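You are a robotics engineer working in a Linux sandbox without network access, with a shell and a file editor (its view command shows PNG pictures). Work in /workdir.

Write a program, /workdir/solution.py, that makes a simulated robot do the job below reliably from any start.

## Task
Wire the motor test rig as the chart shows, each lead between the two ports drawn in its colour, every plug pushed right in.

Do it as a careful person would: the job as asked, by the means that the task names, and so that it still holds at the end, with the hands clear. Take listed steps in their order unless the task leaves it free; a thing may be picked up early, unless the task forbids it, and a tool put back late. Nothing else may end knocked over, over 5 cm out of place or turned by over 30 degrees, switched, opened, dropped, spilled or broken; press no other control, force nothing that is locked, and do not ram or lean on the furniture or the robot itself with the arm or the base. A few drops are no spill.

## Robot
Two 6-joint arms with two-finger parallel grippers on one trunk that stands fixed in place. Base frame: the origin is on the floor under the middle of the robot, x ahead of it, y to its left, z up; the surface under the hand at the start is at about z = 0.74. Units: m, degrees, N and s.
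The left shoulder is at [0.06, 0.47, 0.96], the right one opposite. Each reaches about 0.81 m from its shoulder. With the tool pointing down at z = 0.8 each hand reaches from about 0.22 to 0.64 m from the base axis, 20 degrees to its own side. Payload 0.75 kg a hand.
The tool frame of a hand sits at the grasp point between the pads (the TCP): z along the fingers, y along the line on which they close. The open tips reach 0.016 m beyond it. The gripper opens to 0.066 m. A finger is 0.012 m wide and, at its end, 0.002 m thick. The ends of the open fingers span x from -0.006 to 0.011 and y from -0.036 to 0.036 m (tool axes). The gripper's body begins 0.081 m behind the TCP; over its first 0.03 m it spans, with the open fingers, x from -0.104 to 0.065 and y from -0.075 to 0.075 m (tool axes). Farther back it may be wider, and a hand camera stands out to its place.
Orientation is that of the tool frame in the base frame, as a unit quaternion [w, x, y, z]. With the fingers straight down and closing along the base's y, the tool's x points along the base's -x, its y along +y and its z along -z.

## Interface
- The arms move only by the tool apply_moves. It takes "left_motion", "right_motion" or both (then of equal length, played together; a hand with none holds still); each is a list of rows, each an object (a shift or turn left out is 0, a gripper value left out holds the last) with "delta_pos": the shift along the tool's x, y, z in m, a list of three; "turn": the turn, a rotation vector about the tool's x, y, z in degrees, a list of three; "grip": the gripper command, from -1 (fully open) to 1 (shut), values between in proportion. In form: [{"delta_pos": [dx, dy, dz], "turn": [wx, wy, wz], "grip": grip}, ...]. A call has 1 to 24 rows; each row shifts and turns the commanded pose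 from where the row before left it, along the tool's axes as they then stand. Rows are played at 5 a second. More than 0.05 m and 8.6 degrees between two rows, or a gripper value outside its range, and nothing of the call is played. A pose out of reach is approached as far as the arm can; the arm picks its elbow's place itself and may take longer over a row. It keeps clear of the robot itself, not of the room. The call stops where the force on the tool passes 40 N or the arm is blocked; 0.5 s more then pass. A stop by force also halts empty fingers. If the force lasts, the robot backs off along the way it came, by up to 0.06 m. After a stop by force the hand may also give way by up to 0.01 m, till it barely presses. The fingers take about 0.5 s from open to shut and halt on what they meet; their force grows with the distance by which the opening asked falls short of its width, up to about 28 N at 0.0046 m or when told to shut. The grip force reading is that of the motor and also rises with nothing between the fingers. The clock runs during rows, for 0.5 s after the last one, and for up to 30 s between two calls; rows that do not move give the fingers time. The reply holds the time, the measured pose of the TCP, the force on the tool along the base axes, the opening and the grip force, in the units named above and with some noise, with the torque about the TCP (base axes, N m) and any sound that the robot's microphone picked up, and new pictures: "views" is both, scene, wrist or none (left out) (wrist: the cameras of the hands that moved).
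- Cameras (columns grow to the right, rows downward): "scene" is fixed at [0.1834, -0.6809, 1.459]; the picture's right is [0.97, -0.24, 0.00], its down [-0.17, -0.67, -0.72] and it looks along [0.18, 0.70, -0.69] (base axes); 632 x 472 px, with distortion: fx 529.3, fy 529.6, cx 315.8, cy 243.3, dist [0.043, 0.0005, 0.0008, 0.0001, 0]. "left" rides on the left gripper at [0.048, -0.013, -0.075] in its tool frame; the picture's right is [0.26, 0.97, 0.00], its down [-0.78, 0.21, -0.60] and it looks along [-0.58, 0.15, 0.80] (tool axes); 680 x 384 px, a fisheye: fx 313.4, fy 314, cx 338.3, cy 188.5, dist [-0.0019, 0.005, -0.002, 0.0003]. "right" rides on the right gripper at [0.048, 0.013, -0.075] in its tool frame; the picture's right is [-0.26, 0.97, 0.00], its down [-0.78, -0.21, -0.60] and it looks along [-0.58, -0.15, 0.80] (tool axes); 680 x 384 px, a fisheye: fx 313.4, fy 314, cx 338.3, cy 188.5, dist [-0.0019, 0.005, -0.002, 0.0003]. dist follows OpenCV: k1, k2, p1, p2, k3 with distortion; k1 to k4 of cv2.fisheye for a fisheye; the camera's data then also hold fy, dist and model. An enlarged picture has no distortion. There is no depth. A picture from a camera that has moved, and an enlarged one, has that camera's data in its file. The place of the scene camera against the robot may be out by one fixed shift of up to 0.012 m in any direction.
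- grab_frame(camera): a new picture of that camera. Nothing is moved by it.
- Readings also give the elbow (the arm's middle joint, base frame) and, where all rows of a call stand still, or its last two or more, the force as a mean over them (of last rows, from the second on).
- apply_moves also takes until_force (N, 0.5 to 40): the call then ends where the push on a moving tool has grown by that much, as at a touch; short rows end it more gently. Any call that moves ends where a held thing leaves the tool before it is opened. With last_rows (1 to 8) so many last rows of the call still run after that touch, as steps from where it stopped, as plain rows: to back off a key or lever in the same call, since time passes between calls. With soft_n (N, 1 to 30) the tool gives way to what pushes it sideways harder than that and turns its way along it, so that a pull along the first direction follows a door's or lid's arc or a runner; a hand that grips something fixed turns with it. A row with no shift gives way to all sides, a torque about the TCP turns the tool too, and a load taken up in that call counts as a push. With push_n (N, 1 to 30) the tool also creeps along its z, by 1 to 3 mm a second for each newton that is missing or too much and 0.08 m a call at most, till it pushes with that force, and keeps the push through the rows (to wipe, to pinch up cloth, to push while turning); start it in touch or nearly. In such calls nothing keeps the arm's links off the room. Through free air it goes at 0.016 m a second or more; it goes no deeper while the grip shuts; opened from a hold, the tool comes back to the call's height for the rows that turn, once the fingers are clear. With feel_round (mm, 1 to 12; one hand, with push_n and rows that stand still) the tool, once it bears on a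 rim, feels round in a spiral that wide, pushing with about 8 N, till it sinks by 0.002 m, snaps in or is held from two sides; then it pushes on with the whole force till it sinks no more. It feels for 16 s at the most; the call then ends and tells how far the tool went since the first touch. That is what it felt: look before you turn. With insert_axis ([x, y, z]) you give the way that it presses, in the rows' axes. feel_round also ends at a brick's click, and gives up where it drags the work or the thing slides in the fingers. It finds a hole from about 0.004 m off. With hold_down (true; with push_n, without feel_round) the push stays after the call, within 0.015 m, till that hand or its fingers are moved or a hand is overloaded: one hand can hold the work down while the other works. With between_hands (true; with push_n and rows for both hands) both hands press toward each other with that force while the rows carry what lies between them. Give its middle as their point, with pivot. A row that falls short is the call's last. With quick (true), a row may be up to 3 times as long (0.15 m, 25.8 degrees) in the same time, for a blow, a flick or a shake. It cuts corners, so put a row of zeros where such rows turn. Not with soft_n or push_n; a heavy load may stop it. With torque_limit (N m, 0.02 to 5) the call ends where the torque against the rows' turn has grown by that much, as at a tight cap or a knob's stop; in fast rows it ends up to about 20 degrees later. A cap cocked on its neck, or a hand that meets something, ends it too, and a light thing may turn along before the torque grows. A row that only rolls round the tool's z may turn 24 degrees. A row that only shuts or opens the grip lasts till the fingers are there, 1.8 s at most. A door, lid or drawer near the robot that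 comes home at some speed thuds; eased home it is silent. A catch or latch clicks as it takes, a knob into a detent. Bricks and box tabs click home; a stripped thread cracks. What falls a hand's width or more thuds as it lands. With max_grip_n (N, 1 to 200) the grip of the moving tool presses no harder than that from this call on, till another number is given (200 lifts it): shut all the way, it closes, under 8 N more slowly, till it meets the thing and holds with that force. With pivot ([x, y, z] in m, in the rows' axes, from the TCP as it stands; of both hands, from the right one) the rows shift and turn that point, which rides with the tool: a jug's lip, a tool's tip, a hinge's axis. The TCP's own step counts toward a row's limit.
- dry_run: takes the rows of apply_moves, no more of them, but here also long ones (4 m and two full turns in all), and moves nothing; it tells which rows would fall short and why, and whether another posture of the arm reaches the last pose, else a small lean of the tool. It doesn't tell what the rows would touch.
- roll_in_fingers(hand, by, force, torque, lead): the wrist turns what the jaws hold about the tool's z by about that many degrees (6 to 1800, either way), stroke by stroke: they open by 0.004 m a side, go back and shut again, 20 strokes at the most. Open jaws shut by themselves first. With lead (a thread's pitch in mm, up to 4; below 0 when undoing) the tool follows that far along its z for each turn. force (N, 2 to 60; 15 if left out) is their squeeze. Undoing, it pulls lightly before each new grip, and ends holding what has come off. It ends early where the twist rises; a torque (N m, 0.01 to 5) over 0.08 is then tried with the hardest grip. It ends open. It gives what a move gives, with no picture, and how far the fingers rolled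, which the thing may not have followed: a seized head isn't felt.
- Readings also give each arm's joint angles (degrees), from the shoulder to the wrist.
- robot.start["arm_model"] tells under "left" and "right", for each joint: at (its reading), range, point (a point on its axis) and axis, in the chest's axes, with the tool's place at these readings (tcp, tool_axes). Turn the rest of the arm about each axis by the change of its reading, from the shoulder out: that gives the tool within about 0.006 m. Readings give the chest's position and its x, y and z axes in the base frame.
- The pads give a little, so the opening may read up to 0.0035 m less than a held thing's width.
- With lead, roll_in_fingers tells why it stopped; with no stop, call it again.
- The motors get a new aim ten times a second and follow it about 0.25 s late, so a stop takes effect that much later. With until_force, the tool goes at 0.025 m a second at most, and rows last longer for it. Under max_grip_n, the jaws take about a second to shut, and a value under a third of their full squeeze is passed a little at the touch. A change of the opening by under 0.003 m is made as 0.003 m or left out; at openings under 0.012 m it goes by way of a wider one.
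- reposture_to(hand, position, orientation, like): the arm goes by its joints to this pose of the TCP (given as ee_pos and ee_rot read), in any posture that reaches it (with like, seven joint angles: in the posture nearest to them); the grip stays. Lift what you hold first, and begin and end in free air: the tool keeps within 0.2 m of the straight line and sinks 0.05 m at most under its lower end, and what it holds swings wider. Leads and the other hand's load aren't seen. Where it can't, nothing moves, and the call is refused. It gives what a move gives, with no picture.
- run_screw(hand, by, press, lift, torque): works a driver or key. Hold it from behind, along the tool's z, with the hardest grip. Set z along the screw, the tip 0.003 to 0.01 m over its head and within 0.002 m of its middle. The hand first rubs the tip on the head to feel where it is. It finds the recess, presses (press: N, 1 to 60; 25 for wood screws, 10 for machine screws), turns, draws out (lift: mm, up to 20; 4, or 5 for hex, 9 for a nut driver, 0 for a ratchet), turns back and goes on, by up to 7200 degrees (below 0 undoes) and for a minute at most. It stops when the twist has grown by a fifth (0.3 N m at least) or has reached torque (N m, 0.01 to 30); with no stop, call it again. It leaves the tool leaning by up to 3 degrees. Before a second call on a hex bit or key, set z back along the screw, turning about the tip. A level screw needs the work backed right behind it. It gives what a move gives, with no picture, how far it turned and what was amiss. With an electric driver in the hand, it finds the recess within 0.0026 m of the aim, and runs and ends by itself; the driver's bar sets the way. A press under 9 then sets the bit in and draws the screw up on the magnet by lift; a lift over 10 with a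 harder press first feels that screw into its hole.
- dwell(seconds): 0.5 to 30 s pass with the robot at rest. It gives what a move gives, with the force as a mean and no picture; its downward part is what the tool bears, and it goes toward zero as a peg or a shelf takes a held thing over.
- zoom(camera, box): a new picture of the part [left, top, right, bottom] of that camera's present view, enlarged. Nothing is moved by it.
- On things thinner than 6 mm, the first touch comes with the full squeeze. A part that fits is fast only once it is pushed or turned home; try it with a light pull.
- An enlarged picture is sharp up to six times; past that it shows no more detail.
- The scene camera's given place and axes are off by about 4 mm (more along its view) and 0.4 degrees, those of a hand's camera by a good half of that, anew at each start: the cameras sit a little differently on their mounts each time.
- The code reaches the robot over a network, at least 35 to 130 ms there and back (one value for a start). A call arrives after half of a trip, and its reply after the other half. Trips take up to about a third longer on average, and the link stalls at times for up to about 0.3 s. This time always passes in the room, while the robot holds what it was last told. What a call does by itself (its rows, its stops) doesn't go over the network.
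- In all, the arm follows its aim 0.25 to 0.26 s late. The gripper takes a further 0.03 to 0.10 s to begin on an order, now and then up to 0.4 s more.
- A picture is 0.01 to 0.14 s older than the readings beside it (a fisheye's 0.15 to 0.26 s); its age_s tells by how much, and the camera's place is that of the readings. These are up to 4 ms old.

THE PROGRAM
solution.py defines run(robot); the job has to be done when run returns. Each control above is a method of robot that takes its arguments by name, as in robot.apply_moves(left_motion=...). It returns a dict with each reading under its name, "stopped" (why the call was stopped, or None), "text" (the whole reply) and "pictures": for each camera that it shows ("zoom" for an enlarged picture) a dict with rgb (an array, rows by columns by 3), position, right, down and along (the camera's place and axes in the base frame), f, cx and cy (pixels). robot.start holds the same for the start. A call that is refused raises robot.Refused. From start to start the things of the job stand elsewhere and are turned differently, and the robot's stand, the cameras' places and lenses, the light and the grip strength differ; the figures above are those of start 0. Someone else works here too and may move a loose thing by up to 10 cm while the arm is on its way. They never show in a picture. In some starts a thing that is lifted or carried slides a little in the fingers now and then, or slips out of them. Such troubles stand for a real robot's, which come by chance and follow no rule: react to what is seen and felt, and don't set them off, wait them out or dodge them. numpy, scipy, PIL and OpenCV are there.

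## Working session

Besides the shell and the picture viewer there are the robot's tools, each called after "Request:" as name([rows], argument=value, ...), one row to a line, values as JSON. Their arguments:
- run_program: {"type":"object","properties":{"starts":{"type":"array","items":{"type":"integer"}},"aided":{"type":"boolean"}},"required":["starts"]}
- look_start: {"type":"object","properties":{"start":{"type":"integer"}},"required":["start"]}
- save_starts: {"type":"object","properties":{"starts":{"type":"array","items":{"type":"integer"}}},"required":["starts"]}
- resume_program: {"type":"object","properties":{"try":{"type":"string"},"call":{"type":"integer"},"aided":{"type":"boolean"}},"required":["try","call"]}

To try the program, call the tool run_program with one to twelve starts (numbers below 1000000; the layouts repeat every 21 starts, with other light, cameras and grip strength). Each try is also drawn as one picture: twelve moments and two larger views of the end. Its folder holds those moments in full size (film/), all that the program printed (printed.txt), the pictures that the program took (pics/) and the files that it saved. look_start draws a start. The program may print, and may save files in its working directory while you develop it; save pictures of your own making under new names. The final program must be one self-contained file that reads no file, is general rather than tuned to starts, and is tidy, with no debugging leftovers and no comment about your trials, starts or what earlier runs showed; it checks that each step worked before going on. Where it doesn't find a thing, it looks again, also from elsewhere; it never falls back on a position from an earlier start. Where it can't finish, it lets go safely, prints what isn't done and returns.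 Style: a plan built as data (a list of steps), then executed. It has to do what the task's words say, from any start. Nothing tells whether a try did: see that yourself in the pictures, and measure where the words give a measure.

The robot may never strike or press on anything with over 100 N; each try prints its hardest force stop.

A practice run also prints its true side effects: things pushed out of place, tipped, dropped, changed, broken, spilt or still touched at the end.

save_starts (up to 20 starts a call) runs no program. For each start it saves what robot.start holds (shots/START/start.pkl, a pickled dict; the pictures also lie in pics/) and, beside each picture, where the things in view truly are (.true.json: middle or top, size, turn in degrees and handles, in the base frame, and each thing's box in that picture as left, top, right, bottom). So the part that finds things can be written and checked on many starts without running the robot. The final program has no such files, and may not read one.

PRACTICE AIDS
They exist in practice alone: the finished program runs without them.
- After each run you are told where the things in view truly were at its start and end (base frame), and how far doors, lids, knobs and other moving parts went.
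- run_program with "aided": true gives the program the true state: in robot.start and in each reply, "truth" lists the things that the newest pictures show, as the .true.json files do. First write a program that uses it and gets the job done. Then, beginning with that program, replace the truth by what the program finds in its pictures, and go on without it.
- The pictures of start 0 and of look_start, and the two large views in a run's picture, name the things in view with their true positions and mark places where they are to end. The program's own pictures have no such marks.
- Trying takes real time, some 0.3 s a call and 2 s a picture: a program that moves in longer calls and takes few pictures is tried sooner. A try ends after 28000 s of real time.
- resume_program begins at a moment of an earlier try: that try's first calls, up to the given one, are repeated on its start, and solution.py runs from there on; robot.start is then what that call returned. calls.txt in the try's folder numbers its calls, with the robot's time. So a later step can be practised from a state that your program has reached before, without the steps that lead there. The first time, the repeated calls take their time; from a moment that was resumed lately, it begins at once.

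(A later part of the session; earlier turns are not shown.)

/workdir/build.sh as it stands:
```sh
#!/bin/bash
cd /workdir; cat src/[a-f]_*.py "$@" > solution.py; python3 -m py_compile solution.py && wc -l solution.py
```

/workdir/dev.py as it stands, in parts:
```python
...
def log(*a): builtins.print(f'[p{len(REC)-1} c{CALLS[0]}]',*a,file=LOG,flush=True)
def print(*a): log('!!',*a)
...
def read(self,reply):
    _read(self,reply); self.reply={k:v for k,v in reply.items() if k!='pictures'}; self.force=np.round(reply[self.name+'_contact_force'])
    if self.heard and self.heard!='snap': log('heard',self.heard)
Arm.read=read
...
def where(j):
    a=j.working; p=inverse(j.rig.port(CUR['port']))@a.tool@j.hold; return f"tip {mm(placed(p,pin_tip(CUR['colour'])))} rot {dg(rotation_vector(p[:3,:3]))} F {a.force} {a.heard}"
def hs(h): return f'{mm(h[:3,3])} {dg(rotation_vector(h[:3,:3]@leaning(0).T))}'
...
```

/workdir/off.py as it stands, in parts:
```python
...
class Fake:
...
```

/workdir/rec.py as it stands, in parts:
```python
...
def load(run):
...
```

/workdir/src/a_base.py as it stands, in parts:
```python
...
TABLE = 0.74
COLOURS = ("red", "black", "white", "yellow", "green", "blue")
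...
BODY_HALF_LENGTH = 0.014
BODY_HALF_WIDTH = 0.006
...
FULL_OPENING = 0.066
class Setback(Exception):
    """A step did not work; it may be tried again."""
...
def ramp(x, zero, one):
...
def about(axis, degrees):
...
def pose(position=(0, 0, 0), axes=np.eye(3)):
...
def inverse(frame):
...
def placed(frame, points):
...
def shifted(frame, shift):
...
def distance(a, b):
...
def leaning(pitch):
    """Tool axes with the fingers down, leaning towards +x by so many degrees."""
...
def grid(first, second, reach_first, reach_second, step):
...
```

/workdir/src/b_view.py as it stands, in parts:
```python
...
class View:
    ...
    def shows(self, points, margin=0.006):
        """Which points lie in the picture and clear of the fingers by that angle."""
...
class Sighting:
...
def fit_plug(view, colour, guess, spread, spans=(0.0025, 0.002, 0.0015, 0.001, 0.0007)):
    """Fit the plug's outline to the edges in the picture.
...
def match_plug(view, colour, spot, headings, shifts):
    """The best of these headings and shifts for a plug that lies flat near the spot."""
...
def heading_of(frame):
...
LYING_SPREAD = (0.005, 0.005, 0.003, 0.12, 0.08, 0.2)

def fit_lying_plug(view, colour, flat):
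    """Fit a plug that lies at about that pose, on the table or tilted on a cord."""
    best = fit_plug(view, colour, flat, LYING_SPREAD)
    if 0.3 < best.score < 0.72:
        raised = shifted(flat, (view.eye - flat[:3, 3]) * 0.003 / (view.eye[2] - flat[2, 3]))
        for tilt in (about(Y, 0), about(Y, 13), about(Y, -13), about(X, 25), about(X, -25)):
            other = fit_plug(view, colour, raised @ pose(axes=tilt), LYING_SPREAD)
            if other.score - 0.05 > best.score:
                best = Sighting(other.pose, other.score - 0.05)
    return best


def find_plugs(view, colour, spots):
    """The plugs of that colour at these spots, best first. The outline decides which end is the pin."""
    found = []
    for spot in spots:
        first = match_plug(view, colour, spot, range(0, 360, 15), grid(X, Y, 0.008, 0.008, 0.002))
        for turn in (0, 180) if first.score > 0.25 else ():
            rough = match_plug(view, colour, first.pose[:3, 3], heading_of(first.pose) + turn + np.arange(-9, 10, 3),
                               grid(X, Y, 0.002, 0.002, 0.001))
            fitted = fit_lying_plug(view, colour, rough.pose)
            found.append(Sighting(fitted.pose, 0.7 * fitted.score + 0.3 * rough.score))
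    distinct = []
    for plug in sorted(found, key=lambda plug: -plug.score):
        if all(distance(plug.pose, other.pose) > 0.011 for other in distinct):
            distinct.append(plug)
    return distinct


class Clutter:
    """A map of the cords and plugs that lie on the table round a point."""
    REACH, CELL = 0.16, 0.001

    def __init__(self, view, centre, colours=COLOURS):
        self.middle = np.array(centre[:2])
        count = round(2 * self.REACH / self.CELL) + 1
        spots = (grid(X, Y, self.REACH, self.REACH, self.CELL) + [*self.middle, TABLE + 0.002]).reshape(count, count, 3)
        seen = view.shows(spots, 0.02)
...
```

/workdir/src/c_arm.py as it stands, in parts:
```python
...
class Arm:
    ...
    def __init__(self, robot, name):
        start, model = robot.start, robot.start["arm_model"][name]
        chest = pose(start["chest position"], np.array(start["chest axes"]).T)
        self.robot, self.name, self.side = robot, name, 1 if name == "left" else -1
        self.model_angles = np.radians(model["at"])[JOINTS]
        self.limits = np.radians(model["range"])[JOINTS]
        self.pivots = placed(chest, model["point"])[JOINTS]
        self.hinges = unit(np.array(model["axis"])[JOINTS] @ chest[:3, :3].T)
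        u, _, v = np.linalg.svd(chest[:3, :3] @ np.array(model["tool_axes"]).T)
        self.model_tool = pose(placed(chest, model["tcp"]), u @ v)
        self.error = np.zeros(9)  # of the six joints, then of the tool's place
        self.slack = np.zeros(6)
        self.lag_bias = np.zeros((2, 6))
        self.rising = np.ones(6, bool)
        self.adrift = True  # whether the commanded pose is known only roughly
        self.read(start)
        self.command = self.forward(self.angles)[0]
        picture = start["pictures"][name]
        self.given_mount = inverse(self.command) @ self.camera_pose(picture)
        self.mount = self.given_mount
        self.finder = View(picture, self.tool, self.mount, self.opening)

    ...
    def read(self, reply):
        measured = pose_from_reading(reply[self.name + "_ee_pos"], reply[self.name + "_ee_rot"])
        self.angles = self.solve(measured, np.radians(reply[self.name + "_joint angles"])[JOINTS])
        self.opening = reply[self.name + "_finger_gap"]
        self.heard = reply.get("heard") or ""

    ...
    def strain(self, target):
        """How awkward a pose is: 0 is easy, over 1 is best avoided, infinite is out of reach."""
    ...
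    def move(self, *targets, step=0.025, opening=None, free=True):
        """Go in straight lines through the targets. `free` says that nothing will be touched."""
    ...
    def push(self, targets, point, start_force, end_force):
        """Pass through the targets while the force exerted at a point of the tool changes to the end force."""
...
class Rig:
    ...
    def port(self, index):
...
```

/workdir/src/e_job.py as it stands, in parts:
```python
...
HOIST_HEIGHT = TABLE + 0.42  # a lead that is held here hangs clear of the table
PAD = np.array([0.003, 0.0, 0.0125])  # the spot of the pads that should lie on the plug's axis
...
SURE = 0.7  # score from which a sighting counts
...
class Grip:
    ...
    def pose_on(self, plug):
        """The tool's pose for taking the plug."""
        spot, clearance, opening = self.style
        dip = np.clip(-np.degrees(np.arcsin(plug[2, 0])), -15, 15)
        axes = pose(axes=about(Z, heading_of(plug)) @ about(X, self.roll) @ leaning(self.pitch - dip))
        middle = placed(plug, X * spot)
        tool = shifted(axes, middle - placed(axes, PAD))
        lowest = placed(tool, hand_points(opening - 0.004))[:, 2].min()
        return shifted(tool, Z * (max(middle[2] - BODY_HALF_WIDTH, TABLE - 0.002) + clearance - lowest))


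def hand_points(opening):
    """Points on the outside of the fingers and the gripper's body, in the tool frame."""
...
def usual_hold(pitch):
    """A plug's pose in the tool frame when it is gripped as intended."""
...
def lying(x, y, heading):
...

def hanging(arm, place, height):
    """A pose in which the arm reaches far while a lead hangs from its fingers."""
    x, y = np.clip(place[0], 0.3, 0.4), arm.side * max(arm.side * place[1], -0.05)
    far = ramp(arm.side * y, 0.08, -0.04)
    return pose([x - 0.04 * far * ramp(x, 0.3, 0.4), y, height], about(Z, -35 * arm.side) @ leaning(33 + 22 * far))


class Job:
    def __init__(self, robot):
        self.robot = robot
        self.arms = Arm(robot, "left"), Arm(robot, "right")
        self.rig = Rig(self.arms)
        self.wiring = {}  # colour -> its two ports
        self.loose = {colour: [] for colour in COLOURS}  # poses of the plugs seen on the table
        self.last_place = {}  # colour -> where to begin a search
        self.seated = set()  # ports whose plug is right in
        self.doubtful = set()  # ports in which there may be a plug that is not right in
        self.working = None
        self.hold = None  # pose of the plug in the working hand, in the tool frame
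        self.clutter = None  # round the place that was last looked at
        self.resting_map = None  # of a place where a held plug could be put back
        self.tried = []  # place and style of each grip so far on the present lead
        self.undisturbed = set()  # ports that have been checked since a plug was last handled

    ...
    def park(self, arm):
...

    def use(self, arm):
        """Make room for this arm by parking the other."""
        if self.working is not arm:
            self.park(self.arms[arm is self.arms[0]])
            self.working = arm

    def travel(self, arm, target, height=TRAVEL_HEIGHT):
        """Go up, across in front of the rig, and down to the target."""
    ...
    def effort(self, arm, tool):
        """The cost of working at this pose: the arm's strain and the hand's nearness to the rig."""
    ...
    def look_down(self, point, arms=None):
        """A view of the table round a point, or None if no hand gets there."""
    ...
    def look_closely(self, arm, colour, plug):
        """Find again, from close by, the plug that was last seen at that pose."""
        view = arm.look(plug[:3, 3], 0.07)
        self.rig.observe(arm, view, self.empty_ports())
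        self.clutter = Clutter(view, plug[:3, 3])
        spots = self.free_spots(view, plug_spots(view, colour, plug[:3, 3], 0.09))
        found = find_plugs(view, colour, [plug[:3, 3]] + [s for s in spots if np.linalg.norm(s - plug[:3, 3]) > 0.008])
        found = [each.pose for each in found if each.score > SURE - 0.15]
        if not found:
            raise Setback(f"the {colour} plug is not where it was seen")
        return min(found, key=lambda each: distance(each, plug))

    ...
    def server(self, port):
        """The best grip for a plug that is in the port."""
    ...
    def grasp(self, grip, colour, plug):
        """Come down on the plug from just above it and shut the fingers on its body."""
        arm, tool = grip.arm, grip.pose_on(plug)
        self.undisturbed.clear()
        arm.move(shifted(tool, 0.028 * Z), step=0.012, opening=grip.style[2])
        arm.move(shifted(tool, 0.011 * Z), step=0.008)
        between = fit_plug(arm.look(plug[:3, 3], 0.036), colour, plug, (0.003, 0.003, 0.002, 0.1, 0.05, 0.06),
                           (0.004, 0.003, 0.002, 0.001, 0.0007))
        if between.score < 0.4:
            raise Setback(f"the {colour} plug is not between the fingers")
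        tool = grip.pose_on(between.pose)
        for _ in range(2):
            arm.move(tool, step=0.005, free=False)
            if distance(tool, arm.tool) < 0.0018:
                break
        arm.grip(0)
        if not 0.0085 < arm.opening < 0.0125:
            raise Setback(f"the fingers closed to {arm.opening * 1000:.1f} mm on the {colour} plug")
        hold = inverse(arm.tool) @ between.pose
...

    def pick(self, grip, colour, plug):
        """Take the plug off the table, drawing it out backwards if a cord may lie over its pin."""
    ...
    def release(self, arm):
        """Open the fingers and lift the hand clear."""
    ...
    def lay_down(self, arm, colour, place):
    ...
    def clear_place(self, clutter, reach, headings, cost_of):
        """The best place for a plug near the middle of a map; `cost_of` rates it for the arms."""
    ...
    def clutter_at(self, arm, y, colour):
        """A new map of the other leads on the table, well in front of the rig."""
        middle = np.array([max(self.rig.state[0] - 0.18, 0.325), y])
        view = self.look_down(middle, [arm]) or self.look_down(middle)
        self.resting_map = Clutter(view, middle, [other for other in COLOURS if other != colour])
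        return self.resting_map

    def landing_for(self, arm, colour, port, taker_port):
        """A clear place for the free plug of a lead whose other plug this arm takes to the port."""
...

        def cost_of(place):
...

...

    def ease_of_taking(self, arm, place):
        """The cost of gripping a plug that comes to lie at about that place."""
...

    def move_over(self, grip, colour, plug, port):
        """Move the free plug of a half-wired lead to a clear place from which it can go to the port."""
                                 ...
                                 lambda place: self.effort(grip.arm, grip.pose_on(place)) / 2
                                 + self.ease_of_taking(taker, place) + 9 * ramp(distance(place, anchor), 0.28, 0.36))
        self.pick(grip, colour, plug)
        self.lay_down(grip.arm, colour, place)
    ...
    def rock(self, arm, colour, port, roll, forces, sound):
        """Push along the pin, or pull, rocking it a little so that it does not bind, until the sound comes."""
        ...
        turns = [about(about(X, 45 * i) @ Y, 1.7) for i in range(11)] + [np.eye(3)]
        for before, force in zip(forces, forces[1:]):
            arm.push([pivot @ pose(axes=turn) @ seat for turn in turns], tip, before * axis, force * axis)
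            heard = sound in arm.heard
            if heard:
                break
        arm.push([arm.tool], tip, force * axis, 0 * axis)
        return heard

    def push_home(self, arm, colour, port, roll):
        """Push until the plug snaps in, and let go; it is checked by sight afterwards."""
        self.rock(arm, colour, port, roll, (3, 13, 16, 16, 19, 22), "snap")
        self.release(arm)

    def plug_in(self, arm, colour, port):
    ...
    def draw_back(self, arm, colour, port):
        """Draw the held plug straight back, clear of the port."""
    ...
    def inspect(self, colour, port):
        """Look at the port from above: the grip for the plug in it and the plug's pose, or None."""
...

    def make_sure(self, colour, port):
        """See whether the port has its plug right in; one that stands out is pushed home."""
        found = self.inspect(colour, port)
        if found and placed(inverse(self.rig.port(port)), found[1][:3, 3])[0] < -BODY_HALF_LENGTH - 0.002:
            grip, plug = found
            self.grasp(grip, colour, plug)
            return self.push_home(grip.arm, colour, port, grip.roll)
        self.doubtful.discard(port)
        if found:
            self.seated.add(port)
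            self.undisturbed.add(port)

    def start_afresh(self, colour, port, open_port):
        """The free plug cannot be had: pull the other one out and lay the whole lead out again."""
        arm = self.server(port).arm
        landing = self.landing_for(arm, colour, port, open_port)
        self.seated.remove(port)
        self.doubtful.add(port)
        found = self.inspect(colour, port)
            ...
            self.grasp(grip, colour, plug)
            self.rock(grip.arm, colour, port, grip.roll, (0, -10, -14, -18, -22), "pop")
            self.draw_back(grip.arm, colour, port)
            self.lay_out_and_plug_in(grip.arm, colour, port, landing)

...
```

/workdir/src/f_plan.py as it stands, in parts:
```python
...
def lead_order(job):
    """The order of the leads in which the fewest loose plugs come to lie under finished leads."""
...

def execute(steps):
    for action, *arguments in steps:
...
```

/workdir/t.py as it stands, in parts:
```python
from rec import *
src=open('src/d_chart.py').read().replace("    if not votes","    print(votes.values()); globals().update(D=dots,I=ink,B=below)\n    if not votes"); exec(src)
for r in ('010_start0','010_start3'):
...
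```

```bash
cd /workdir && cp -r src src_015 && python3 - <<'E'
import re
def sub(f,a,b,n=1):
    s=open(f).read(); assert s.count(a)>=1,(f,a); assert n is None or s.count(a)==n,(f,a,s.count(a)); open(f,'w').write(s.replace(a,b))
A,B,C,D,E,F=['src/'+x for x in('a_base.py','b_view.py','c_arm.py','d_chart.py','e_job.py','f_plan.py')]
# sounds
sub(C,'''        self.read(start)
''','''        self.heard = ""
        self.read(start)
''')
sub(C,'self.heard = reply.get("heard") or ""','self.heard += reply.get("heard") or ""')
sub(E,'''        for before, force in zip(forces, forces[1:]):
            arm.push([pivot @ pose(axes=turn) @ seat for turn in turns], tip, before * axis, force * axis)
            heard = sound in arm.heard
            if heard:
                break
        arm.push([arm.tool], tip, force * axis, 0 * axis)
        return heard
''','''        arm.heard = ""
        for before, force in zip(forces, forces[1:]):
            arm.push([pivot @ pose(axes=turn) @ seat for turn in turns], tip, before * axis, force * axis)
            if sound in arm.heard:
                break
        arm.push([arm.tool], tip, force * axis, 0 * axis)
        return sound in arm.heard
''')
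sub(E,'''        self.rock(arm, colour, port, roll, (3, 13, 16, 16, 19, 22), "snap")
        self.release(arm)
''','''        self.silent_pushes[port] += 1
        if self.rock(arm, colour, port, roll, (3, 13, 16, 16, 19, 22, 25), "snap"):
            del self.silent_pushes[port]
        self.release(arm)

    def unplug(self, grip, colour, port):
        self.rock(grip.arm, colour, port, grip.roll, (0, -10, -14, -18, -22), "pop")
        self.draw_back(grip.arm, colour, port)
''')
sub(E,'''free=False)
        self.doubtful.discard(port)
''','''free=False)
        self.doubtful.discard(port)
        del self.silent_pushes[port]
''')
sub(E,'''        self.working = None
''','''        self.silent_pushes = Counter()  # port -> pushes that have not made its plug snap in
        self.working = None
''')
s=open(E).read()
i=s.index('    def make_sure'); k=s.index('    def start_afresh')
s=s[:i]+'''    def make_sure(self, colour, port):
        """A plug is right in if it was heard to snap and is seen to be flush; any other is pushed again."""
        found = self.inspect(colour, port)
        if not found:
            return self.doubtful.discard(port)
        grip, plug = found
        gap = -placed(inverse(self.rig.port(port)), plug[:3, 3])[0] - BODY_HALF_LENGTH
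        if gap < 0.002 and not self.silent_pushes[port]:
            self.doubtful.discard(port)
            self.seated.add(port)
            return self.undisturbed.add(port)
        self.grasp(grip, colour, plug)
        if self.silent_pushes[port] < 2:
            return self.push_home(grip.arm, colour, port, grip.roll)
        self.unplug(grip, colour, port)
        self.plug_in(grip.arm, colour, port)

'''+s[k:]
open(E,'w').write(s)
sub(E,'''            self.rock(grip.arm, colour, port, grip.roll, (0, -10, -14, -18, -22), "pop")
            self.draw_back(grip.arm, colour, port)
            self.lay_out''','''            self.unplug(grip, colour, port)
            self.lay_out''')
# grip pose
sub(E,'''        axes = pose(axes=about(Z, heading_of(plug)) @ about(X, self.roll) @ leaning(self.pitch - dip))
        middle = placed(plug, X * spot)
        tool = shifted(axes, middle - placed(axes, PAD))
        lowest = placed(tool, hand_points(opening - 0.004))[:, 2].min()
        return shifted(tool, Z * (max(middle[2] - BODY_HALF_WIDTH, TABLE - 0.002) + clearance - lowest))
''','''        points, upright = hand_points(opening - 0.004), pose(axes=leaning(self.pitch - dip))
        lift = clearance - BODY_HALF_WIDTH - placed(upright, points)[:, 2].min()
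        upright = shifted(upright, [-placed(upright, PAD)[0], 0, lift])
        tool = pose(placed(plug, X * spot), about(Z, heading_of(plug)) @ about(X, self.roll)) @ upright
        return shifted(tool, Z * max(0, TABLE + 0.001 - placed(tool, points)[:, 2].min()))
''')
# hanging and landing
s=open(E).read()
i=s.index('def hanging'); k=s.index('class Job')
s=s[:i]+s[k:]
i=s.index('    def landing_for'); k=s.index('    def move_over')
s=s[:i]+'''    def landing_cost(self, arm, taker, place):
        """How ill a place suits a hanging plug that the arm lets down for the taker to grip."""
        near_edge = ramp(place[0, 3] - self.rig.state[0], -0.175, -0.235)
        return (min(self.effort(taker, Grip(0).pose_on(place)), 3) / 2 + 6 * near_edge
                + 9 * ramp(arm.side * place[1, 3], -0.02, -0.1))

    def landing_for(self, arm, colour, port, taker_port):
        """A clear place for the free plug of a lead whose other plug this arm takes to the port."""
        here, there = (self.rig.port(each)[1, 3] for each in (port, taker_port))
        side, taker = np.sign(there - here), self.server(taker_port).arm
        clutter = self.clutter_at(arm, arm.side * max(arm.side * (here + 0.15 * side), 0), colour)

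        def cost_of(place):
            apart = side * (place[1, 3] - here)
            return self.landing_cost(arm, taker, place) + ramp(apart, 0.1, 0) + 9 * ramp(apart, 0.21, 0.3)

        return self.clear_place(clutter, (0.05, 0.1), [45 * side], cost_of)

    def hanging(self, arm, place, height):
        """A pose of long reach from which the held lead, which leaves its plug backwards, hangs over the place."""
        x = np.clip(place[0] + 0.03, 0.33, min(0.41, self.rig.state[0] - 0.09))
        outwards = max(arm.side * place[1] - 0.04, -0.05)
        axes = about(Z, -35 * arm.side) @ leaning(33 + 29 * ramp(outwards, 0.1, -0.05))
        return pose([x, arm.side * outwards, height], axes)

    def hoist(self, arm, colour, landing, goal):
        """Lift the held lead clear of all others and lay it on top of them, its free plug at the landing."""
        start, end = arm.tool[:2, 3], landing[:2, 3]
        self.loose[colour], self.last_place[colour] = [], start
        self.travel(arm, self.hanging(arm, start, TABLE + 0.24), TABLE + 0.14)
        arm.move(self.hanging(arm, start, HOIST_HEIGHT), self.hanging(arm, end, HOIST_HEIGHT), step=0.022)
        self.last_place[colour] = end
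        halfway = (end + [end[0], goal[1]]) / 2
        arm.move(self.hanging(arm, end, TABLE + 0.34), self.hanging(arm, halfway, TABLE + 0.22), step=0.018)

    def pass_across(self, grip, colour, plug, taker):
        """Lay the lead out afresh, with its free plug where the taker can grip it."""
        arm = grip.arm
        side = taker.side if taker is not arm else -np.sign(plug[1, 3] - 0.2 * arm.side)
        clutter = self.clutter_at(arm, 0.0 if taker is not arm else 0.2 * arm.side, colour)
        landing = self.clear_place(clutter, (0.05, 0.1), [45 * side],
                                   lambda place: self.landing_cost(arm, taker, place))
        place = self.clear_place(clutter, (0.05, 0.15), [0], lambda place: self.effort(arm, grip.pose_on(place))
                                 + 9 * ramp(side * (landing[1, 3] - place[1, 3]), 0.1, 0.02))
        self.pick(grip, colour, plug)
        self.hoist(arm, colour, landing, place[:2, 3])
        self.lay_down(arm, colour, place)
        self.loose[colour] = []

'''+s[k:]
open(E,'w').write(s)
sub(E,'''                                 + self.ease_of_taking(taker, place) + 9 * ramp(distance(place, anchor), 0.28, 0.36))
''','''                                 + self.effort(taker, Grip(0).pose_on(shifted(place, 0.015 * (X - taker.side * Y))))
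                                 + 9 * ramp(distance(place, anchor), 0.28, 0.36))
''')
sub(E,'''        view = self.look_down(middle, [arm]) or self.look_down(middle)
''','''        view = self.look_down(middle, [arm]) or self.look_down(middle)
        if not view:
            raise Setback("no hand gets a view of the table there")
''')
# close look
sub(E,'''        found = find_plugs(view, colour, [plug[:3, 3]] + [s for s in spots if np.linalg.norm(s - plug[:3, 3]) > 0.008])
        found = [each.pose for each in found if each.score > SURE - 0.15]
''','''        found = find_plugs(view, colour, spots, [Sighting(plug, 0.7)])
        found = [each.pose for each in found if each.score > SURE - 0.15]
''')
s=open(B).read()
i=s.index('def fit_lying_plug'); k=s.index('class Clutter')
s=s[:i]+'''def fit_lying_plug(view, colour, flat):
    """Fit a plug that lies at about that pose, on the table or tilted on a cord."""
    best = fit_plug(view, colour, flat, LYING_SPREAD)
    if 0.3 < best.score < 0.72:
        raised = shifted(flat, (view.eye - flat[:3, 3]) * 0.003 / (view.eye[2] - flat[2, 3]))
        tilts = about(Y, 0), about(Y, 13), about(Y, -13), about(X, 25), about(X, -25)
        slid = [flat @ pose(X * along) for along in (0.006, -0.006)]
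        for guess in slid + [raised @ pose(axes=tilt) for tilt in tilts]:
            other = fit_plug(view, colour, guess, LYING_SPREAD)
            if other.score - 0.05 > best.score:
                best = Sighting(other.pose, other.score - 0.05)
    return best


def find_plugs(view, colour, spots, expected=()):
    """The plugs of that colour at these spots or as expected, best first. The outline tells which end is the pin."""
    guesses, found, distinct = list(expected), [], []
    for spot in spots:
        first = match_plug(view, colour, spot, range(0, 360, 15), grid(X, Y, 0.008, 0.008, 0.002))
        for turn in (0, 180) if first.score > 0.25 else ():
            headings = heading_of(first.pose) + turn + np.arange(-9, 10, 3)
            guesses.append(match_plug(view, colour, first.pose[:3, 3], headings, grid(X, Y, 0.002, 0.002, 0.001)))
    for guess in guesses:
        fitted = fit_lying_plug(view, colour, guess.pose)
        found.append(Sighting(fitted.pose, 0.7 * fitted.score + 0.3 * guess.score))
    for plug in sorted(found, key=lambda plug: -plug.score):
        if all(distance(plug.pose, other.pose) > 0.011 for other in distinct):
            distinct.append(plug)
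    return distinct


'''+s[k:]
open(B,'w').write(s)
s=open(F).read()
i=s.index('def execute')
s=s[:i]+'''def execute(robot, step, tries=1):
    """Carry out a step, which is an action and its arguments; returns whether it worked."""
    action, *arguments = step
    for _ in range(tries):
        try:
            action(*arguments)
            return True
        except (Setback, robot.Refused) as setback:
            print(f"{action.__name__}: {setback}")
    return False


def run(robot):
    job = Job(robot)
    left, right = job.arms
    preparation = [(job.find_camera, right), (job.calibrate, right), (job.find_camera, left), (job.calibrate, left),
                   (job.read_chart,), (job.survey,)]
    prepared = all(execute(robot, step, tries=3) for step in preparation)
    if prepared:
        wiring = [(job.wire, colour) for colour in lead_order(job)]
        checks = [(job.wire, colour) for colour in sorted(job.wiring, key=job.wiring.get)]
        for step in wiring + 3 * checks:
            execute(robot, step)
    for step in [(job.stand_clear, left), (job.stand_clear, right)]:
        execute(robot, step, tries=3)
    undone = [colour for colour in COLOURS if not prepared or not job.seated.issuperset(job.wiring[colour])]
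    print(f"Not done: the leads {', '.join(undone)}." if undone else "All leads are wired as the chart shows.")
'''
open(F,'w').write(s)
sub(E,'''    def use(self, arm):''','''    def stand_clear(self, arm):
        if arm.opening < FULL_OPENING - 0.004:
            self.release(arm)
        self.park(arm)

    def use(self, arm):''')
sub('dev.py',"if self.heard and self.heard!='snap': log('heard',self.heard)","self.last=reply.get('heard') or ''\n    if self.last and self.last!='snap': log('heard',self.last)")
sub('dev.py',"F {a.force} {a.heard}","F {a.force} {a.last}")
E
cat > t4.py <<'E'
from off import *
exec(open('src/e_job.py').read())
st=pickle.load(open('shots/3/start.pkl','rb'))
j=Job(Fake(st)); j.rig.state[:2]=.533,.08
a=j.arms[1]
for y in np.arange(.05,-.6,-.05): print('  %5.2f'%y,' | '.join(' '.join('%5.1f'%a.strain(j.hanging(a,[x,y],z)) for x in (.3,.34,.38)) for z in (.96,1.08,1.16)))
for p in (0,20,30):
  print(p,usual_hold(p)[:3,3], [ (inverse(Grip(0,pitch=p,roll=r).pose_on(lying(0,0,0)))@lying(0,0,0))[:3,3] for r in (8,)], (inverse(Grip(0,pitch=p,roll=24).pose_on(pose([0,0,.785])))@pose([0,0,.785]))[:3,3])
E
python3 t4.py
```

```text
   0.05   0.0   0.0   0.0 |   0.0   0.0   0.0 |   0.0   0.0   0.3
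   0.00   0.0   0.0   0.1 |   0.0   0.0   0.0 |   0.0   0.0   0.2
  -0.05   0.0   0.0   0.1 |   0.0   0.0   0.0 |   0.0   0.0   0.1
  -0.10   0.0   0.0   0.0 |   0.0   0.0   0.0 |   0.0   0.0   0.1
  -0.15   0.0   0.0   0.0 |   0.0   0.0   0.0 |   0.0   0.0   0.1
  -0.20   0.0   0.0   0.0 |   0.0   0.0   0.0 |   0.0   0.0   0.0
  -0.25   0.0   0.0   0.0 |   0.0   0.0   0.0 |   0.0   0.0   0.0
  -0.30   0.0   0.0   0.0 |   0.0   0.0   0.0 |   0.0   0.0   0.0
  -0.35   0.0   0.0   0.0 |   0.0   0.0   0.0 |   0.0   0.0   0.0
  -0.40   0.0   0.0   0.0 |   0.0   0.0   0.0 |   0.0   0.0   0.0
  -0.45   0.0   0.0   0.0 |   0.0   0.0   0.0 |   0.0   0.0   0.0
  -0.50   0.0   0.0   0.0 |   0.0   0.0   0.0 |   0.0   0.0   0.0
  -0.55   0.0   0.0   0.0 |   0.0   0.0   0.0 |   0.0   0.0   0.0
0 [0.001  0.     0.0125] [array([ 0.001 , -0.    ,  0.0126])] [0.001  0.     0.0125]
20 [0.0016 0.     0.0146] [array([ 0.0017, -0.    ,  0.0147])] [0.0016 0.     0.0146]
30 [0.0023 0.     0.0153] [array([ 0.0024, -0.    ,  0.0154])] [0.0023 0.     0.0153]
```

```bash
cd /workdir && ./build.sh dev.py && python3 - <<'E'
import json,glob
for s in range(20):
    f=glob.glob(f'/workdir/shots/{s}/**/*scene*.true.json',recursive=True)[0]
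    t=json.load(open(f))
    t=t if isinstance(t,list) else t.get('things',t)
    print(s,[ (x.get('name'),x.get('middle') or x.get('top')) for x in t if 'ontroller' in str(x.get('name'))][:1])
E
```

```text
1775 solution.py
0 []
1 []
2 []
3 []
4 []
5 []
6 []
7 []
8 []
9 []
10 []
11 []
12 []
13 []
14 []
15 []
16 []
17 []
18 []
19 []
```

```bash
cd /workdir && python3 - <<'E'
import json,glob
for s in range(20):
    f=glob.glob(f'/workdir/shots/{s}/**/*scene*.true.json',recursive=True)[0]
    t=json.load(open(f))
    if s==0: print(str(t)[:900])
E
```

```text
{'time_s': 0.0, 'things': [{'name': 'red test lead', 'centre': [0.265, 0.265, 0.743], 'corners': [[0.204, 0.226, 0.742], [0.361, 0.262, 0.746], [0.346, 0.314, 0.746], [0.195, 0.266, 0.742]], 'top_z': 0.746, 'box': [223, 164, 286, 201]}, {'name': 'red plug', 'centre': [0.374, 0.322, 0.746], 'size': [0.012, 0.012, 0.044], 'yaw': -74.0, 'tilt': 90, 'foot_top_z': [0.74, 0.752], 'box': [275, 158, 293, 167]}, {'name': 'red plug', 'centre': [0.388, 0.27, 0.746], 'size': [0.012, 0.012, 0.044], 'yaw': -75.0, 'tilt': 90, 'foot_top_z': [0.74, 0.752], 'box': [286, 170, 307, 179]}, {'name': 'black test lead', 'centre': [0.275, 0.103, 0.743], 'corners': [[0.361, 0.054, 0.746], [0.364, 0.104, 0.746], [0.213, 0.141, 0.742], [0.201, 0.099, 0.742]], 'top_z': 0.746, 'box': [219, 220, 308, 243]}, {'name': 'black plug', 'centre': [0.391, 0.096, 0.746], 'size': [0.012, 0.012, 0.044], 'yaw': -107.0, 'tilt': 90
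```

```bash
cd /workdir && python3 - <<'E'
import json,glob
for s in range(20):
    f=glob.glob(f'/workdir/shots/{s}/**/*scene*.true.json',recursive=True)[0]
    t=json.load(open(f))['things']
    if s==0: print([x['name'] for x in t])
    print(s,[(x['name'],x['centre']) for x in t if 'plug' not in x['name'] and 'lead' not in x['name']][-2:])
E
```

```text
['red test lead', 'red plug', 'red plug', 'black test lead', 'black plug', 'black plug', 'white test lead', 'white plug', 'white plug', 'yellow test lead', 'yellow plug', 'yellow plug', 'blue test lead', 'blue plug', 'blue plug', 'green test lead']
0 []
1 []
2 []
3 []
4 []
5 []
6 []
7 []
8 []
9 []
10 []
11 []
12 []
13 []
14 []
15 []
16 []
17 []
18 []
19 []
```

```bash
cd /workdir && python3 - <<'E'
import json,glob
for s in range(20):
    f=glob.glob(f'/workdir/shots/{s}/**/*scene*.true.json',recursive=True)[0]
    t=json.load(open(f))['things']
    print(s,[x['centre'][0] for x in t if 'plug' in x['name']])
E
```

```text
0 [0.374, 0.388, 0.391, 0.388, 0.432, 0.409, 0.43, 0.411, 0.392, 0.38]
1 [0.586, 0.593, 0.429, 0.411, 0.476, 0.465, 0.478, 0.475, 0.561, 0.569]
2 [0.391, 0.385, 0.45, 0.406, 0.391, 0.421, 0.45, 0.446, 0.466, 0.476]
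3 [0.394, 0.414, 0.456, 0.466, 0.467, 0.483, 0.463, 0.49, 0.359, 0.388]
4 [0.425, 0.394, 0.441, 0.434, 0.424, 0.409, 0.454, 0.475, 0.595, 0.565]
5 [0.456, 0.452, 0.485, 0.487, 0.41, 0.431, 0.465, 0.462, 0.484, 0.46]
6 [0.492, 0.474, 0.454, 0.431, 0.477, 0.463, 0.414, 0.422, 0.496, 0.495]
7 [0.416, 0.433, 0.447, 0.47, 0.486, 0.488, 0.486, 0.471, 0.393, 0.425]
8 [0.456, 0.425, 0.409, 0.435, 0.423, 0.434, 0.394, 0.408, 0.396, 0.376]
9 [0.439, 0.434, 0.436, 0.414, 0.383, 0.383, 0.44, 0.444, 0.363, 0.397]
10 [0.499, 0.468, 0.413, 0.458, 0.45, 0.424, 0.43, 0.409, 0.459, 0.439]
11 [0.388, 0.392, 0.47, 0.485, 0.465, 0.483, 0.475, 0.472, 0.406, 0.439]
12 [0.347, 0.378, 0.382, 0.364, 0.383, 0.394, 0.441, 0.431, 0.499, 0.497]
13 [0.423, 0.415, 0.385, 0.365, 0.427, 0.4, 0.4, 0.401, 0.406, 0.396]
14 [0.398, 0.421, 0.387, 0.417, 0.384, 0.362, 0.415, 0.417, 0.491, 0.493]
15 [0.431, 0.474, 0.476, 0.489, 0.455, 0.433, 0.474, 0.454, 0.49, 0.459]
16 [0.49, 0.49, 0.424, 0.394, 0.457, 0.449, 0.446, 0.48, 0.472, 0.492]
17 [0.437, 0.451, 0.399, 0.399, 0.403, 0.403, 0.408, 0.436, 0.46, 0.446]
18 [0.466, 0.438, 0.469, 0.476, 0.408, 0.392, 0.477, 0.468, 0.474, 0.472]
19 [0.439, 0.46, 0.409, 0.409, 0.406, 0.423, 0.478, 0.476, 0.335, 0.365]
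```

Request:
run_program(starts=[0,1,2,7,8,9])

```text
start 0: the program ran to its end; ended at 759 s after 488 calls; force stops 0; side effects: none; picture: runs/016_start0/film.png
truly, at the start (base frame, m): red test lead middle [0.265, 0.265, 0.743]; red plug middle [0.374, 0.322, 0.746], turned -74.0 degrees; red plug middle [0.388, 0.27, 0.746], turned -75.0 degrees; black test lead middle [0.275, 0.103, 0.743]; black plug middle [0.391, 0.096, 0.746], turned -107.0 degrees; black plug middle [0.388, 0.043, 0.746], turned -112.0 degrees; white test lead middle [0.313, -0.156, 0.743]; white plug middle [0.432, -0.182, 0.746], turned -115.0 degrees; white plug middle [0.409, -0.231, 0.746], turned -115.0 degrees; yellow test lead middle [0.301, 0.19, 0.743]; yellow plug middle [0.43, 0.214, 0.746], turned -90.0 degrees; yellow plug middle [0.411, 0.162, 0.746], turned -89.0 degrees; blue test lead middle [0.269, -0.289, 0.743]; blue plug middle [0.392, -0.29, 0.746], turned -103.0 degrees; blue plug middle [0.38, -0.343, 0.746], turned -103.0 degrees; green test lead middle [0.283, -0.044, 0.743]
truly, at the end (base frame, m): red test lead middle [0.37, 0.156, 0.77]; red plug middle [0.477, 0.265, 0.785], turned -90.0 degrees; red plug middle [0.477, 0.055, 0.785], turned -90.0 degrees; black test lead middle [0.369, 0.123, 0.764]; black plug middle [0.476, 0.225, 0.785], turned -90.0 degrees; black plug middle [0.477, 0.022, 0.785], turned -90.0 degrees; white test lead middle [0.369, 0.046, 0.773]; white plug middle [0.476, -0.011, 0.785], turned -90.0 degrees; yellow test lead middle [0.382, -0.128, 0.772]; yellow plug middle [0.476, -0.192, 0.785], turned -54.0 degrees; yellow plug middle [0.477, -0.044, 0.785], turned -90.0 degrees; blue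 test lead middle [0.365, -0.167, 0.767]; blue plug middle [0.477, -0.077, 0.785], turned -90.0 degrees; blue plug middle [0.476, -0.258, 0.785], turned -90.0 degrees; green test lead middle [0.362, -0.165, 0.762]; green plug middle [0.476, -0.11, 0.785], turned -90.0 degrees
seated [0, 1, 2, 3, 4, 5, 6, 7, 8, 9, 10, 11]

start 1: the program ran to its end; ended at 792 s after 490 calls; force stops 0; side effects: none; picture: runs/016_start1/film.png
truly, at the start (base frame, m): red test lead middle [0.471, 0.506, 0.743]; red plug middle [0.586, 0.548, 0.746], turned -83.0 degrees; red plug middle [0.593, 0.495, 0.746], turned -83.0 degrees; black test lead middle [0.312, 0.235, 0.744]; black plug middle [0.429, 0.208, 0.746], turned -117.0 degrees; black plug middle [0.411, 0.159, 0.746], turned -119.0 degrees; white test lead middle [0.356, 0.002, 0.743]; white plug middle [0.476, -0.006, 0.746], turned -106.0 degrees; white plug middle [0.465, -0.06, 0.746], turned -111.0 degrees; yellow test lead middle [0.357, 0.29, 0.743]; yellow plug middle [0.478, 0.313, 0.746], turned -92.0 degrees; yellow plug middle [0.475, 0.259, 0.746], turned -91.0 degrees; blue test lead middle [0.446, -0.239, 0.743]; blue plug middle [0.561, -0.195, 0.746], turned -82.0 degrees; blue plug middle [0.569, -0.249, 0.746], turned -82.0 degrees; green test lead middle [0.304, 0.079, 0.744]
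truly, at the end (base frame, m): red test lead middle [0.42, 0.31, 0.765]; red plug middle [0.527, 0.415, 0.785], turned -90.0 degrees; red plug middle [0.527, 0.205, 0.785], turned -91.0 degrees; black test lead middle [0.42, 0.274, 0.763]; black plug middle [0.526, 0.375, 0.785], turned -90.0 degrees; black plug middle [0.527, 0.172, 0.785], turned -90.0 degrees; white test lead middle [0.413, 0.212, 0.762]; white plug middle [0.526, 0.28, 0.785], turned -90.0 degrees; white plug middle [0.525, 0.139, 0.785], turned -90.0 degrees; yellow test lead middle [0.431, 0.034, 0.764]; yellow plug middle [0.527, -0.042, 0.785], turned -91.0 degrees; yellow plug middle [0.527, 0.106, 0.785], turned -90.0 degrees; blue test lead middle [0.416, -0.022, 0.767]; blue plug middle [0.527, 0.073, 0.785], turned -90.0 degrees; blue plug middle [0.527, -0.108, 0.785], turned -90.0 degrees; green test lead middle [0.411, -0.016, 0.764]
seated [0, 1, 2, 3, 4, 5, 6, 7, 8, 9, 10, 11]

start 2: the program ran to its end; ended at 716 s after 461 calls; force stops 0; side effects: none; picture: runs/016_start2/film.png
truly, at the start (base frame, m): red test lead middle [0.269, 0.2, 0.745]; red plug middle [0.391, 0.23, 0.746], turned -88.0 degrees; red plug middle [0.385, 0.173, 0.747], turned -88.0 degrees; black test lead middle [0.336, 0.153, 0.744]; black plug middle [0.45, 0.094, 0.746], turned -127.0 degrees; black plug middle [0.406, 0.058, 0.746], turned -126.0 degrees; white test lead middle [0.307, -0.231, 0.743]; white plug middle [0.391, -0.142, 0.746], turned -56.0 degrees; white plug middle [0.421, -0.187, 0.746], turned -56.0 degrees; yellow test lead middle [0.33, 0.186, 0.744]; yellow plug middle [0.45, 0.194, 0.746], turned -99.0 degrees; yellow plug middle [0.446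, 0.141, 0.746], turned -103.0 degrees; blue test lead middle [0.353, -0.325, 0.743]; blue plug middle [0.466, -0.276, 0.746], turned -79.0 degrees; blue plug middle [0.476, -0.329, 0.746], turned -79.0 degrees; green test lead middle [0.372, -0.097, 0.743]
truly, at the end (base frame, m): red test lead middle [0.427, 0.164, 0.771]; red plug middle [0.527, 0.055, 0.785], turned -90.0 degrees; red plug middle [0.527, 0.265, 0.785], turned -92.0 degrees; black test lead middle [0.421, 0.121, 0.76]; black plug middle [0.527, 0.225, 0.785], turned -89.0 degrees; black plug middle [0.527, 0.022, 0.785], turned -91.0 degrees; white test lead middle [0.448, 0.095, 0.776]; white plug middle [0.525, 0.13, 0.785], turned 90.0 degrees; white plug middle [0.526, -0.011, 0.785], turned -90.0 degrees; yellow test lead middle [0.436, -0.134, 0.771]; yellow plug middle [0.527, -0.192, 0.785], turned -90.0 degrees; yellow plug middle [0.527, -0.044, 0.785], turned -90.0 degrees; blue test lead middle [0.416, -0.166, 0.766]; blue plug middle [0.527, -0.077, 0.785], turned -90.0 degrees; blue plug middle [0.527, -0.258, 0.785], turned -90.0 degrees; green test lead middle [0.412, -0.17, 0.761]
seated [0, 1, 2, 3, 4, 5, 6, 7, 8, 9, 10, 11]

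start 7: the program ran to its end; ended at 1278 s after 763 calls; force stops 1, the hardest at 40 N; side effects: none; picture: runs/016_start7/film.png
truly, at the start (base frame, m): red test lead middle [0.312, 0.332, 0.744]; red plug middle [0.416, 0.397, 0.746], turned -71.0 degrees; red plug middle [0.433, 0.346, 0.746], turned -71.0 degrees; black test lead middle [0.351, 0.084, 0.743]; black plug middle [0.447, 0.159, 0.746], turned -65.0 degrees; black plug middle [0.47, 0.11, 0.746], turned -65.0 degrees; white test lead middle [0.368, -0.08, 0.743]; white plug middle [0.486, -0.048, 0.746], turned -88.0 degrees; white plug middle [0.488, -0.102, 0.746], turned -88.0 degrees; yellow test lead middle [0.363, 0.284, 0.743]; yellow plug middle [0.486, 0.277, 0.746], turned -106.0 degrees; yellow plug middle [0.471, 0.225, 0.746], turned -106.0 degrees; blue test lead middle [0.313, -0.25, 0.743]; blue plug middle [0.393, -0.157, 0.746], turned -53.0 degrees; blue plug middle [0.425, -0.2, 0.746], turned -53.0 degrees; green test lead middle [0.314, 0.015, 0.744]
truly, at the end (base frame, m): red test lead middle [0.42, 0.26, 0.765]; red plug middle [0.527, 0.365, 0.785], turned -90.0 degrees; red plug middle [0.527, 0.155, 0.785], turned -90.0 degrees; black test lead middle [0.419, 0.223, 0.763]; black plug middle [0.526, 0.325, 0.785], turned -90.0 degrees; black plug middle [0.527, 0.122, 0.785], turned -90.0 degrees; white test lead middle [0.43, 0.159, 0.783]; white plug middle [0.525, 0.23, 0.785], turned 90.0 degrees; white plug middle [0.526, 0.089, 0.785], turned 90.0 degrees; yellow test lead middle [0.424, -0.016, 0.773]; yellow plug middle [0.526, -0.092, 0.785], turned -89.0 degrees; yellow plug middle [0.527, 0.056, 0.785], turned -90.0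 degrees; blue test lead middle [0.42, -0.063, 0.773]; blue plug middle [0.527, -0.158, 0.785], turned -90.0 degrees; blue plug middle [0.527, 0.023, 0.785], turned 91.0 degrees; green test lead middle [0.414, -0.079, 0.76]
seated [0, 1, 2, 3, 4, 5, 6, 7, 8, 9, 10, 11]

start 8: the program ran to its end; ended at 654 s after 416 calls; force stops 0; side effects: none; picture: runs/016_start8/film.png
truly, at the start (base frame, m): red test lead middle [0.342, 0.459, 0.743]; red plug middle [0.456, 0.414, 0.746], turned -124.0 degrees; red plug middle [0.425, 0.37, 0.746], turned -124.0 degrees; black test lead middle [0.317, 0.038, 0.743]; black plug middle [0.409, 0.119, 0.746], turned -61.0 degrees; black plug middle [0.435, 0.072, 0.746], turned -61.0 degrees; white test lead middle [0.311, -0.157, 0.743]; white plug middle [0.423, -0.116, 0.746], turned -86.0 degrees; white plug middle [0.434, -0.169, 0.746], turned -85.0 degrees; yellow test lead middle [0.285, 0.16, 0.743]; yellow plug middle [0.394, 0.216, 0.746], turned -75.0 degrees; yellow plug middle [0.408, 0.164, 0.746], turned -75.0 degrees; blue test lead middle [0.275, -0.238, 0.743]; blue plug middle [0.396, -0.258, 0.746], turned -112.0 degrees; blue plug middle [0.376, -0.308, 0.746], turned -112.0 degrees; green test lead middle [0.289, -0.064, 0.743]
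truly, at the end (base frame, m): red test lead middle [0.369, 0.205, 0.771]; red plug middle [0.477, 0.315, 0.785], turned -90.0 degrees; red plug middle [0.477, 0.105, 0.785], turned -90.0 degrees; black test lead middle [0.37, 0.178, 0.763]; black plug middle [0.476, 0.275, 0.785], turned -90.0 degrees; black plug middle [0.477, 0.072, 0.785], turned -90.0 degrees; white test lead middle [0.381, 0.125, 0.773]; white plug middle [0.475, 0.18, 0.785], turned 69.0 degrees; white plug middle [0.476, 0.039, 0.785], turned -90.0 degrees; yellow test lead middle [0.363, -0.067, 0.764]; yellow plug middle [0.477, 0.006, 0.785], turned -90.0 degrees; yellow plug middle [0.477, -0.142, 0.785], turned -90.0 degrees; blue test lead middle [0.365, -0.118, 0.768]; blue plug middle [0.477, -0.027, 0.785], turned -90.0 degrees; blue plug middle [0.476, -0.208, 0.785], turned -90.0 degrees; green test lead middle [0.361, -0.115, 0.763]
seated [0, 1, 2, 3, 4, 5, 6, 7, 8, 9, 10, 11]

start 9: the program ran to its end; ended at 850 s after 549 calls; force stops 0; side effects: none; picture: runs/016_start9/film.png
truly, at the start (base frame, m): red test lead middle [0.317, 0.39, 0.743]; red plug middle [0.439, 0.404, 0.746], turned -96.0 degrees; red plug middle [0.434, 0.35, 0.746], turned -96.0 degrees; black test lead middle [0.315, 0.166, 0.743]; black plug middle [0.436, 0.142, 0.746], turned -114.0 degrees; black plug middle [0.414, 0.093, 0.746], turned -114.0 degrees; white test lead middle [0.264, -0.14, 0.743]; white plug middle [0.383, -0.112, 0.746], turned -89.0 degrees; white plug middle [0.383, -0.166, 0.746], turned -89.0 degrees; yellow test lead middle [0.322, 0.264, 0.743]; yellow plug middle [0.44, 0.3, 0.746], turned -86.0 degrees; yellow plug middle [0.444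, 0.247, 0.746], turned -86.0 degrees; blue test lead middle [0.287, -0.333, 0.743]; blue plug middle [0.363, -0.236, 0.746], turned -51.0 degrees; blue plug middle [0.397, -0.278, 0.746], turned -51.0 degrees; green test lead middle [0.295, -0.039, 0.743]
truly, at the end (base frame, m): red test lead middle [0.369, 0.21, 0.766]; red plug middle [0.476, 0.315, 0.785], turned -90.0 degrees; red plug middle [0.476, 0.105, 0.785], turned -90.0 degrees; black test lead middle [0.37, 0.171, 0.762]; black plug middle [0.477, 0.275, 0.785], turned -90.0 degrees; black plug middle [0.477, 0.072, 0.785], turned -90.0 degrees; white test lead middle [0.363, 0.111, 0.763]; white plug middle [0.476, 0.18, 0.785], turned -90.0 degrees; white plug middle [0.476, 0.039, 0.785], turned -91.0 degrees; yellow test lead middle [0.428, -0.085, 0.765]; yellow plug middle [0.475, 0.006, 0.785], turned -90.0 degrees; yellow plug middle [0.477, -0.142, 0.785], turned -55.0 degrees; blue test lead middle [0.366, -0.116, 0.766]; blue plug middle [0.477, -0.027, 0.785], turned -90.0 degrees; blue plug middle [0.477, -0.208, 0.785], turned -90.0 degrees; green test lead middle [0.362, -0.12, 0.76]
seated [0, 1, 2, 3, 4, 5, 6, 7, 8, 9, 10, 11]
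```

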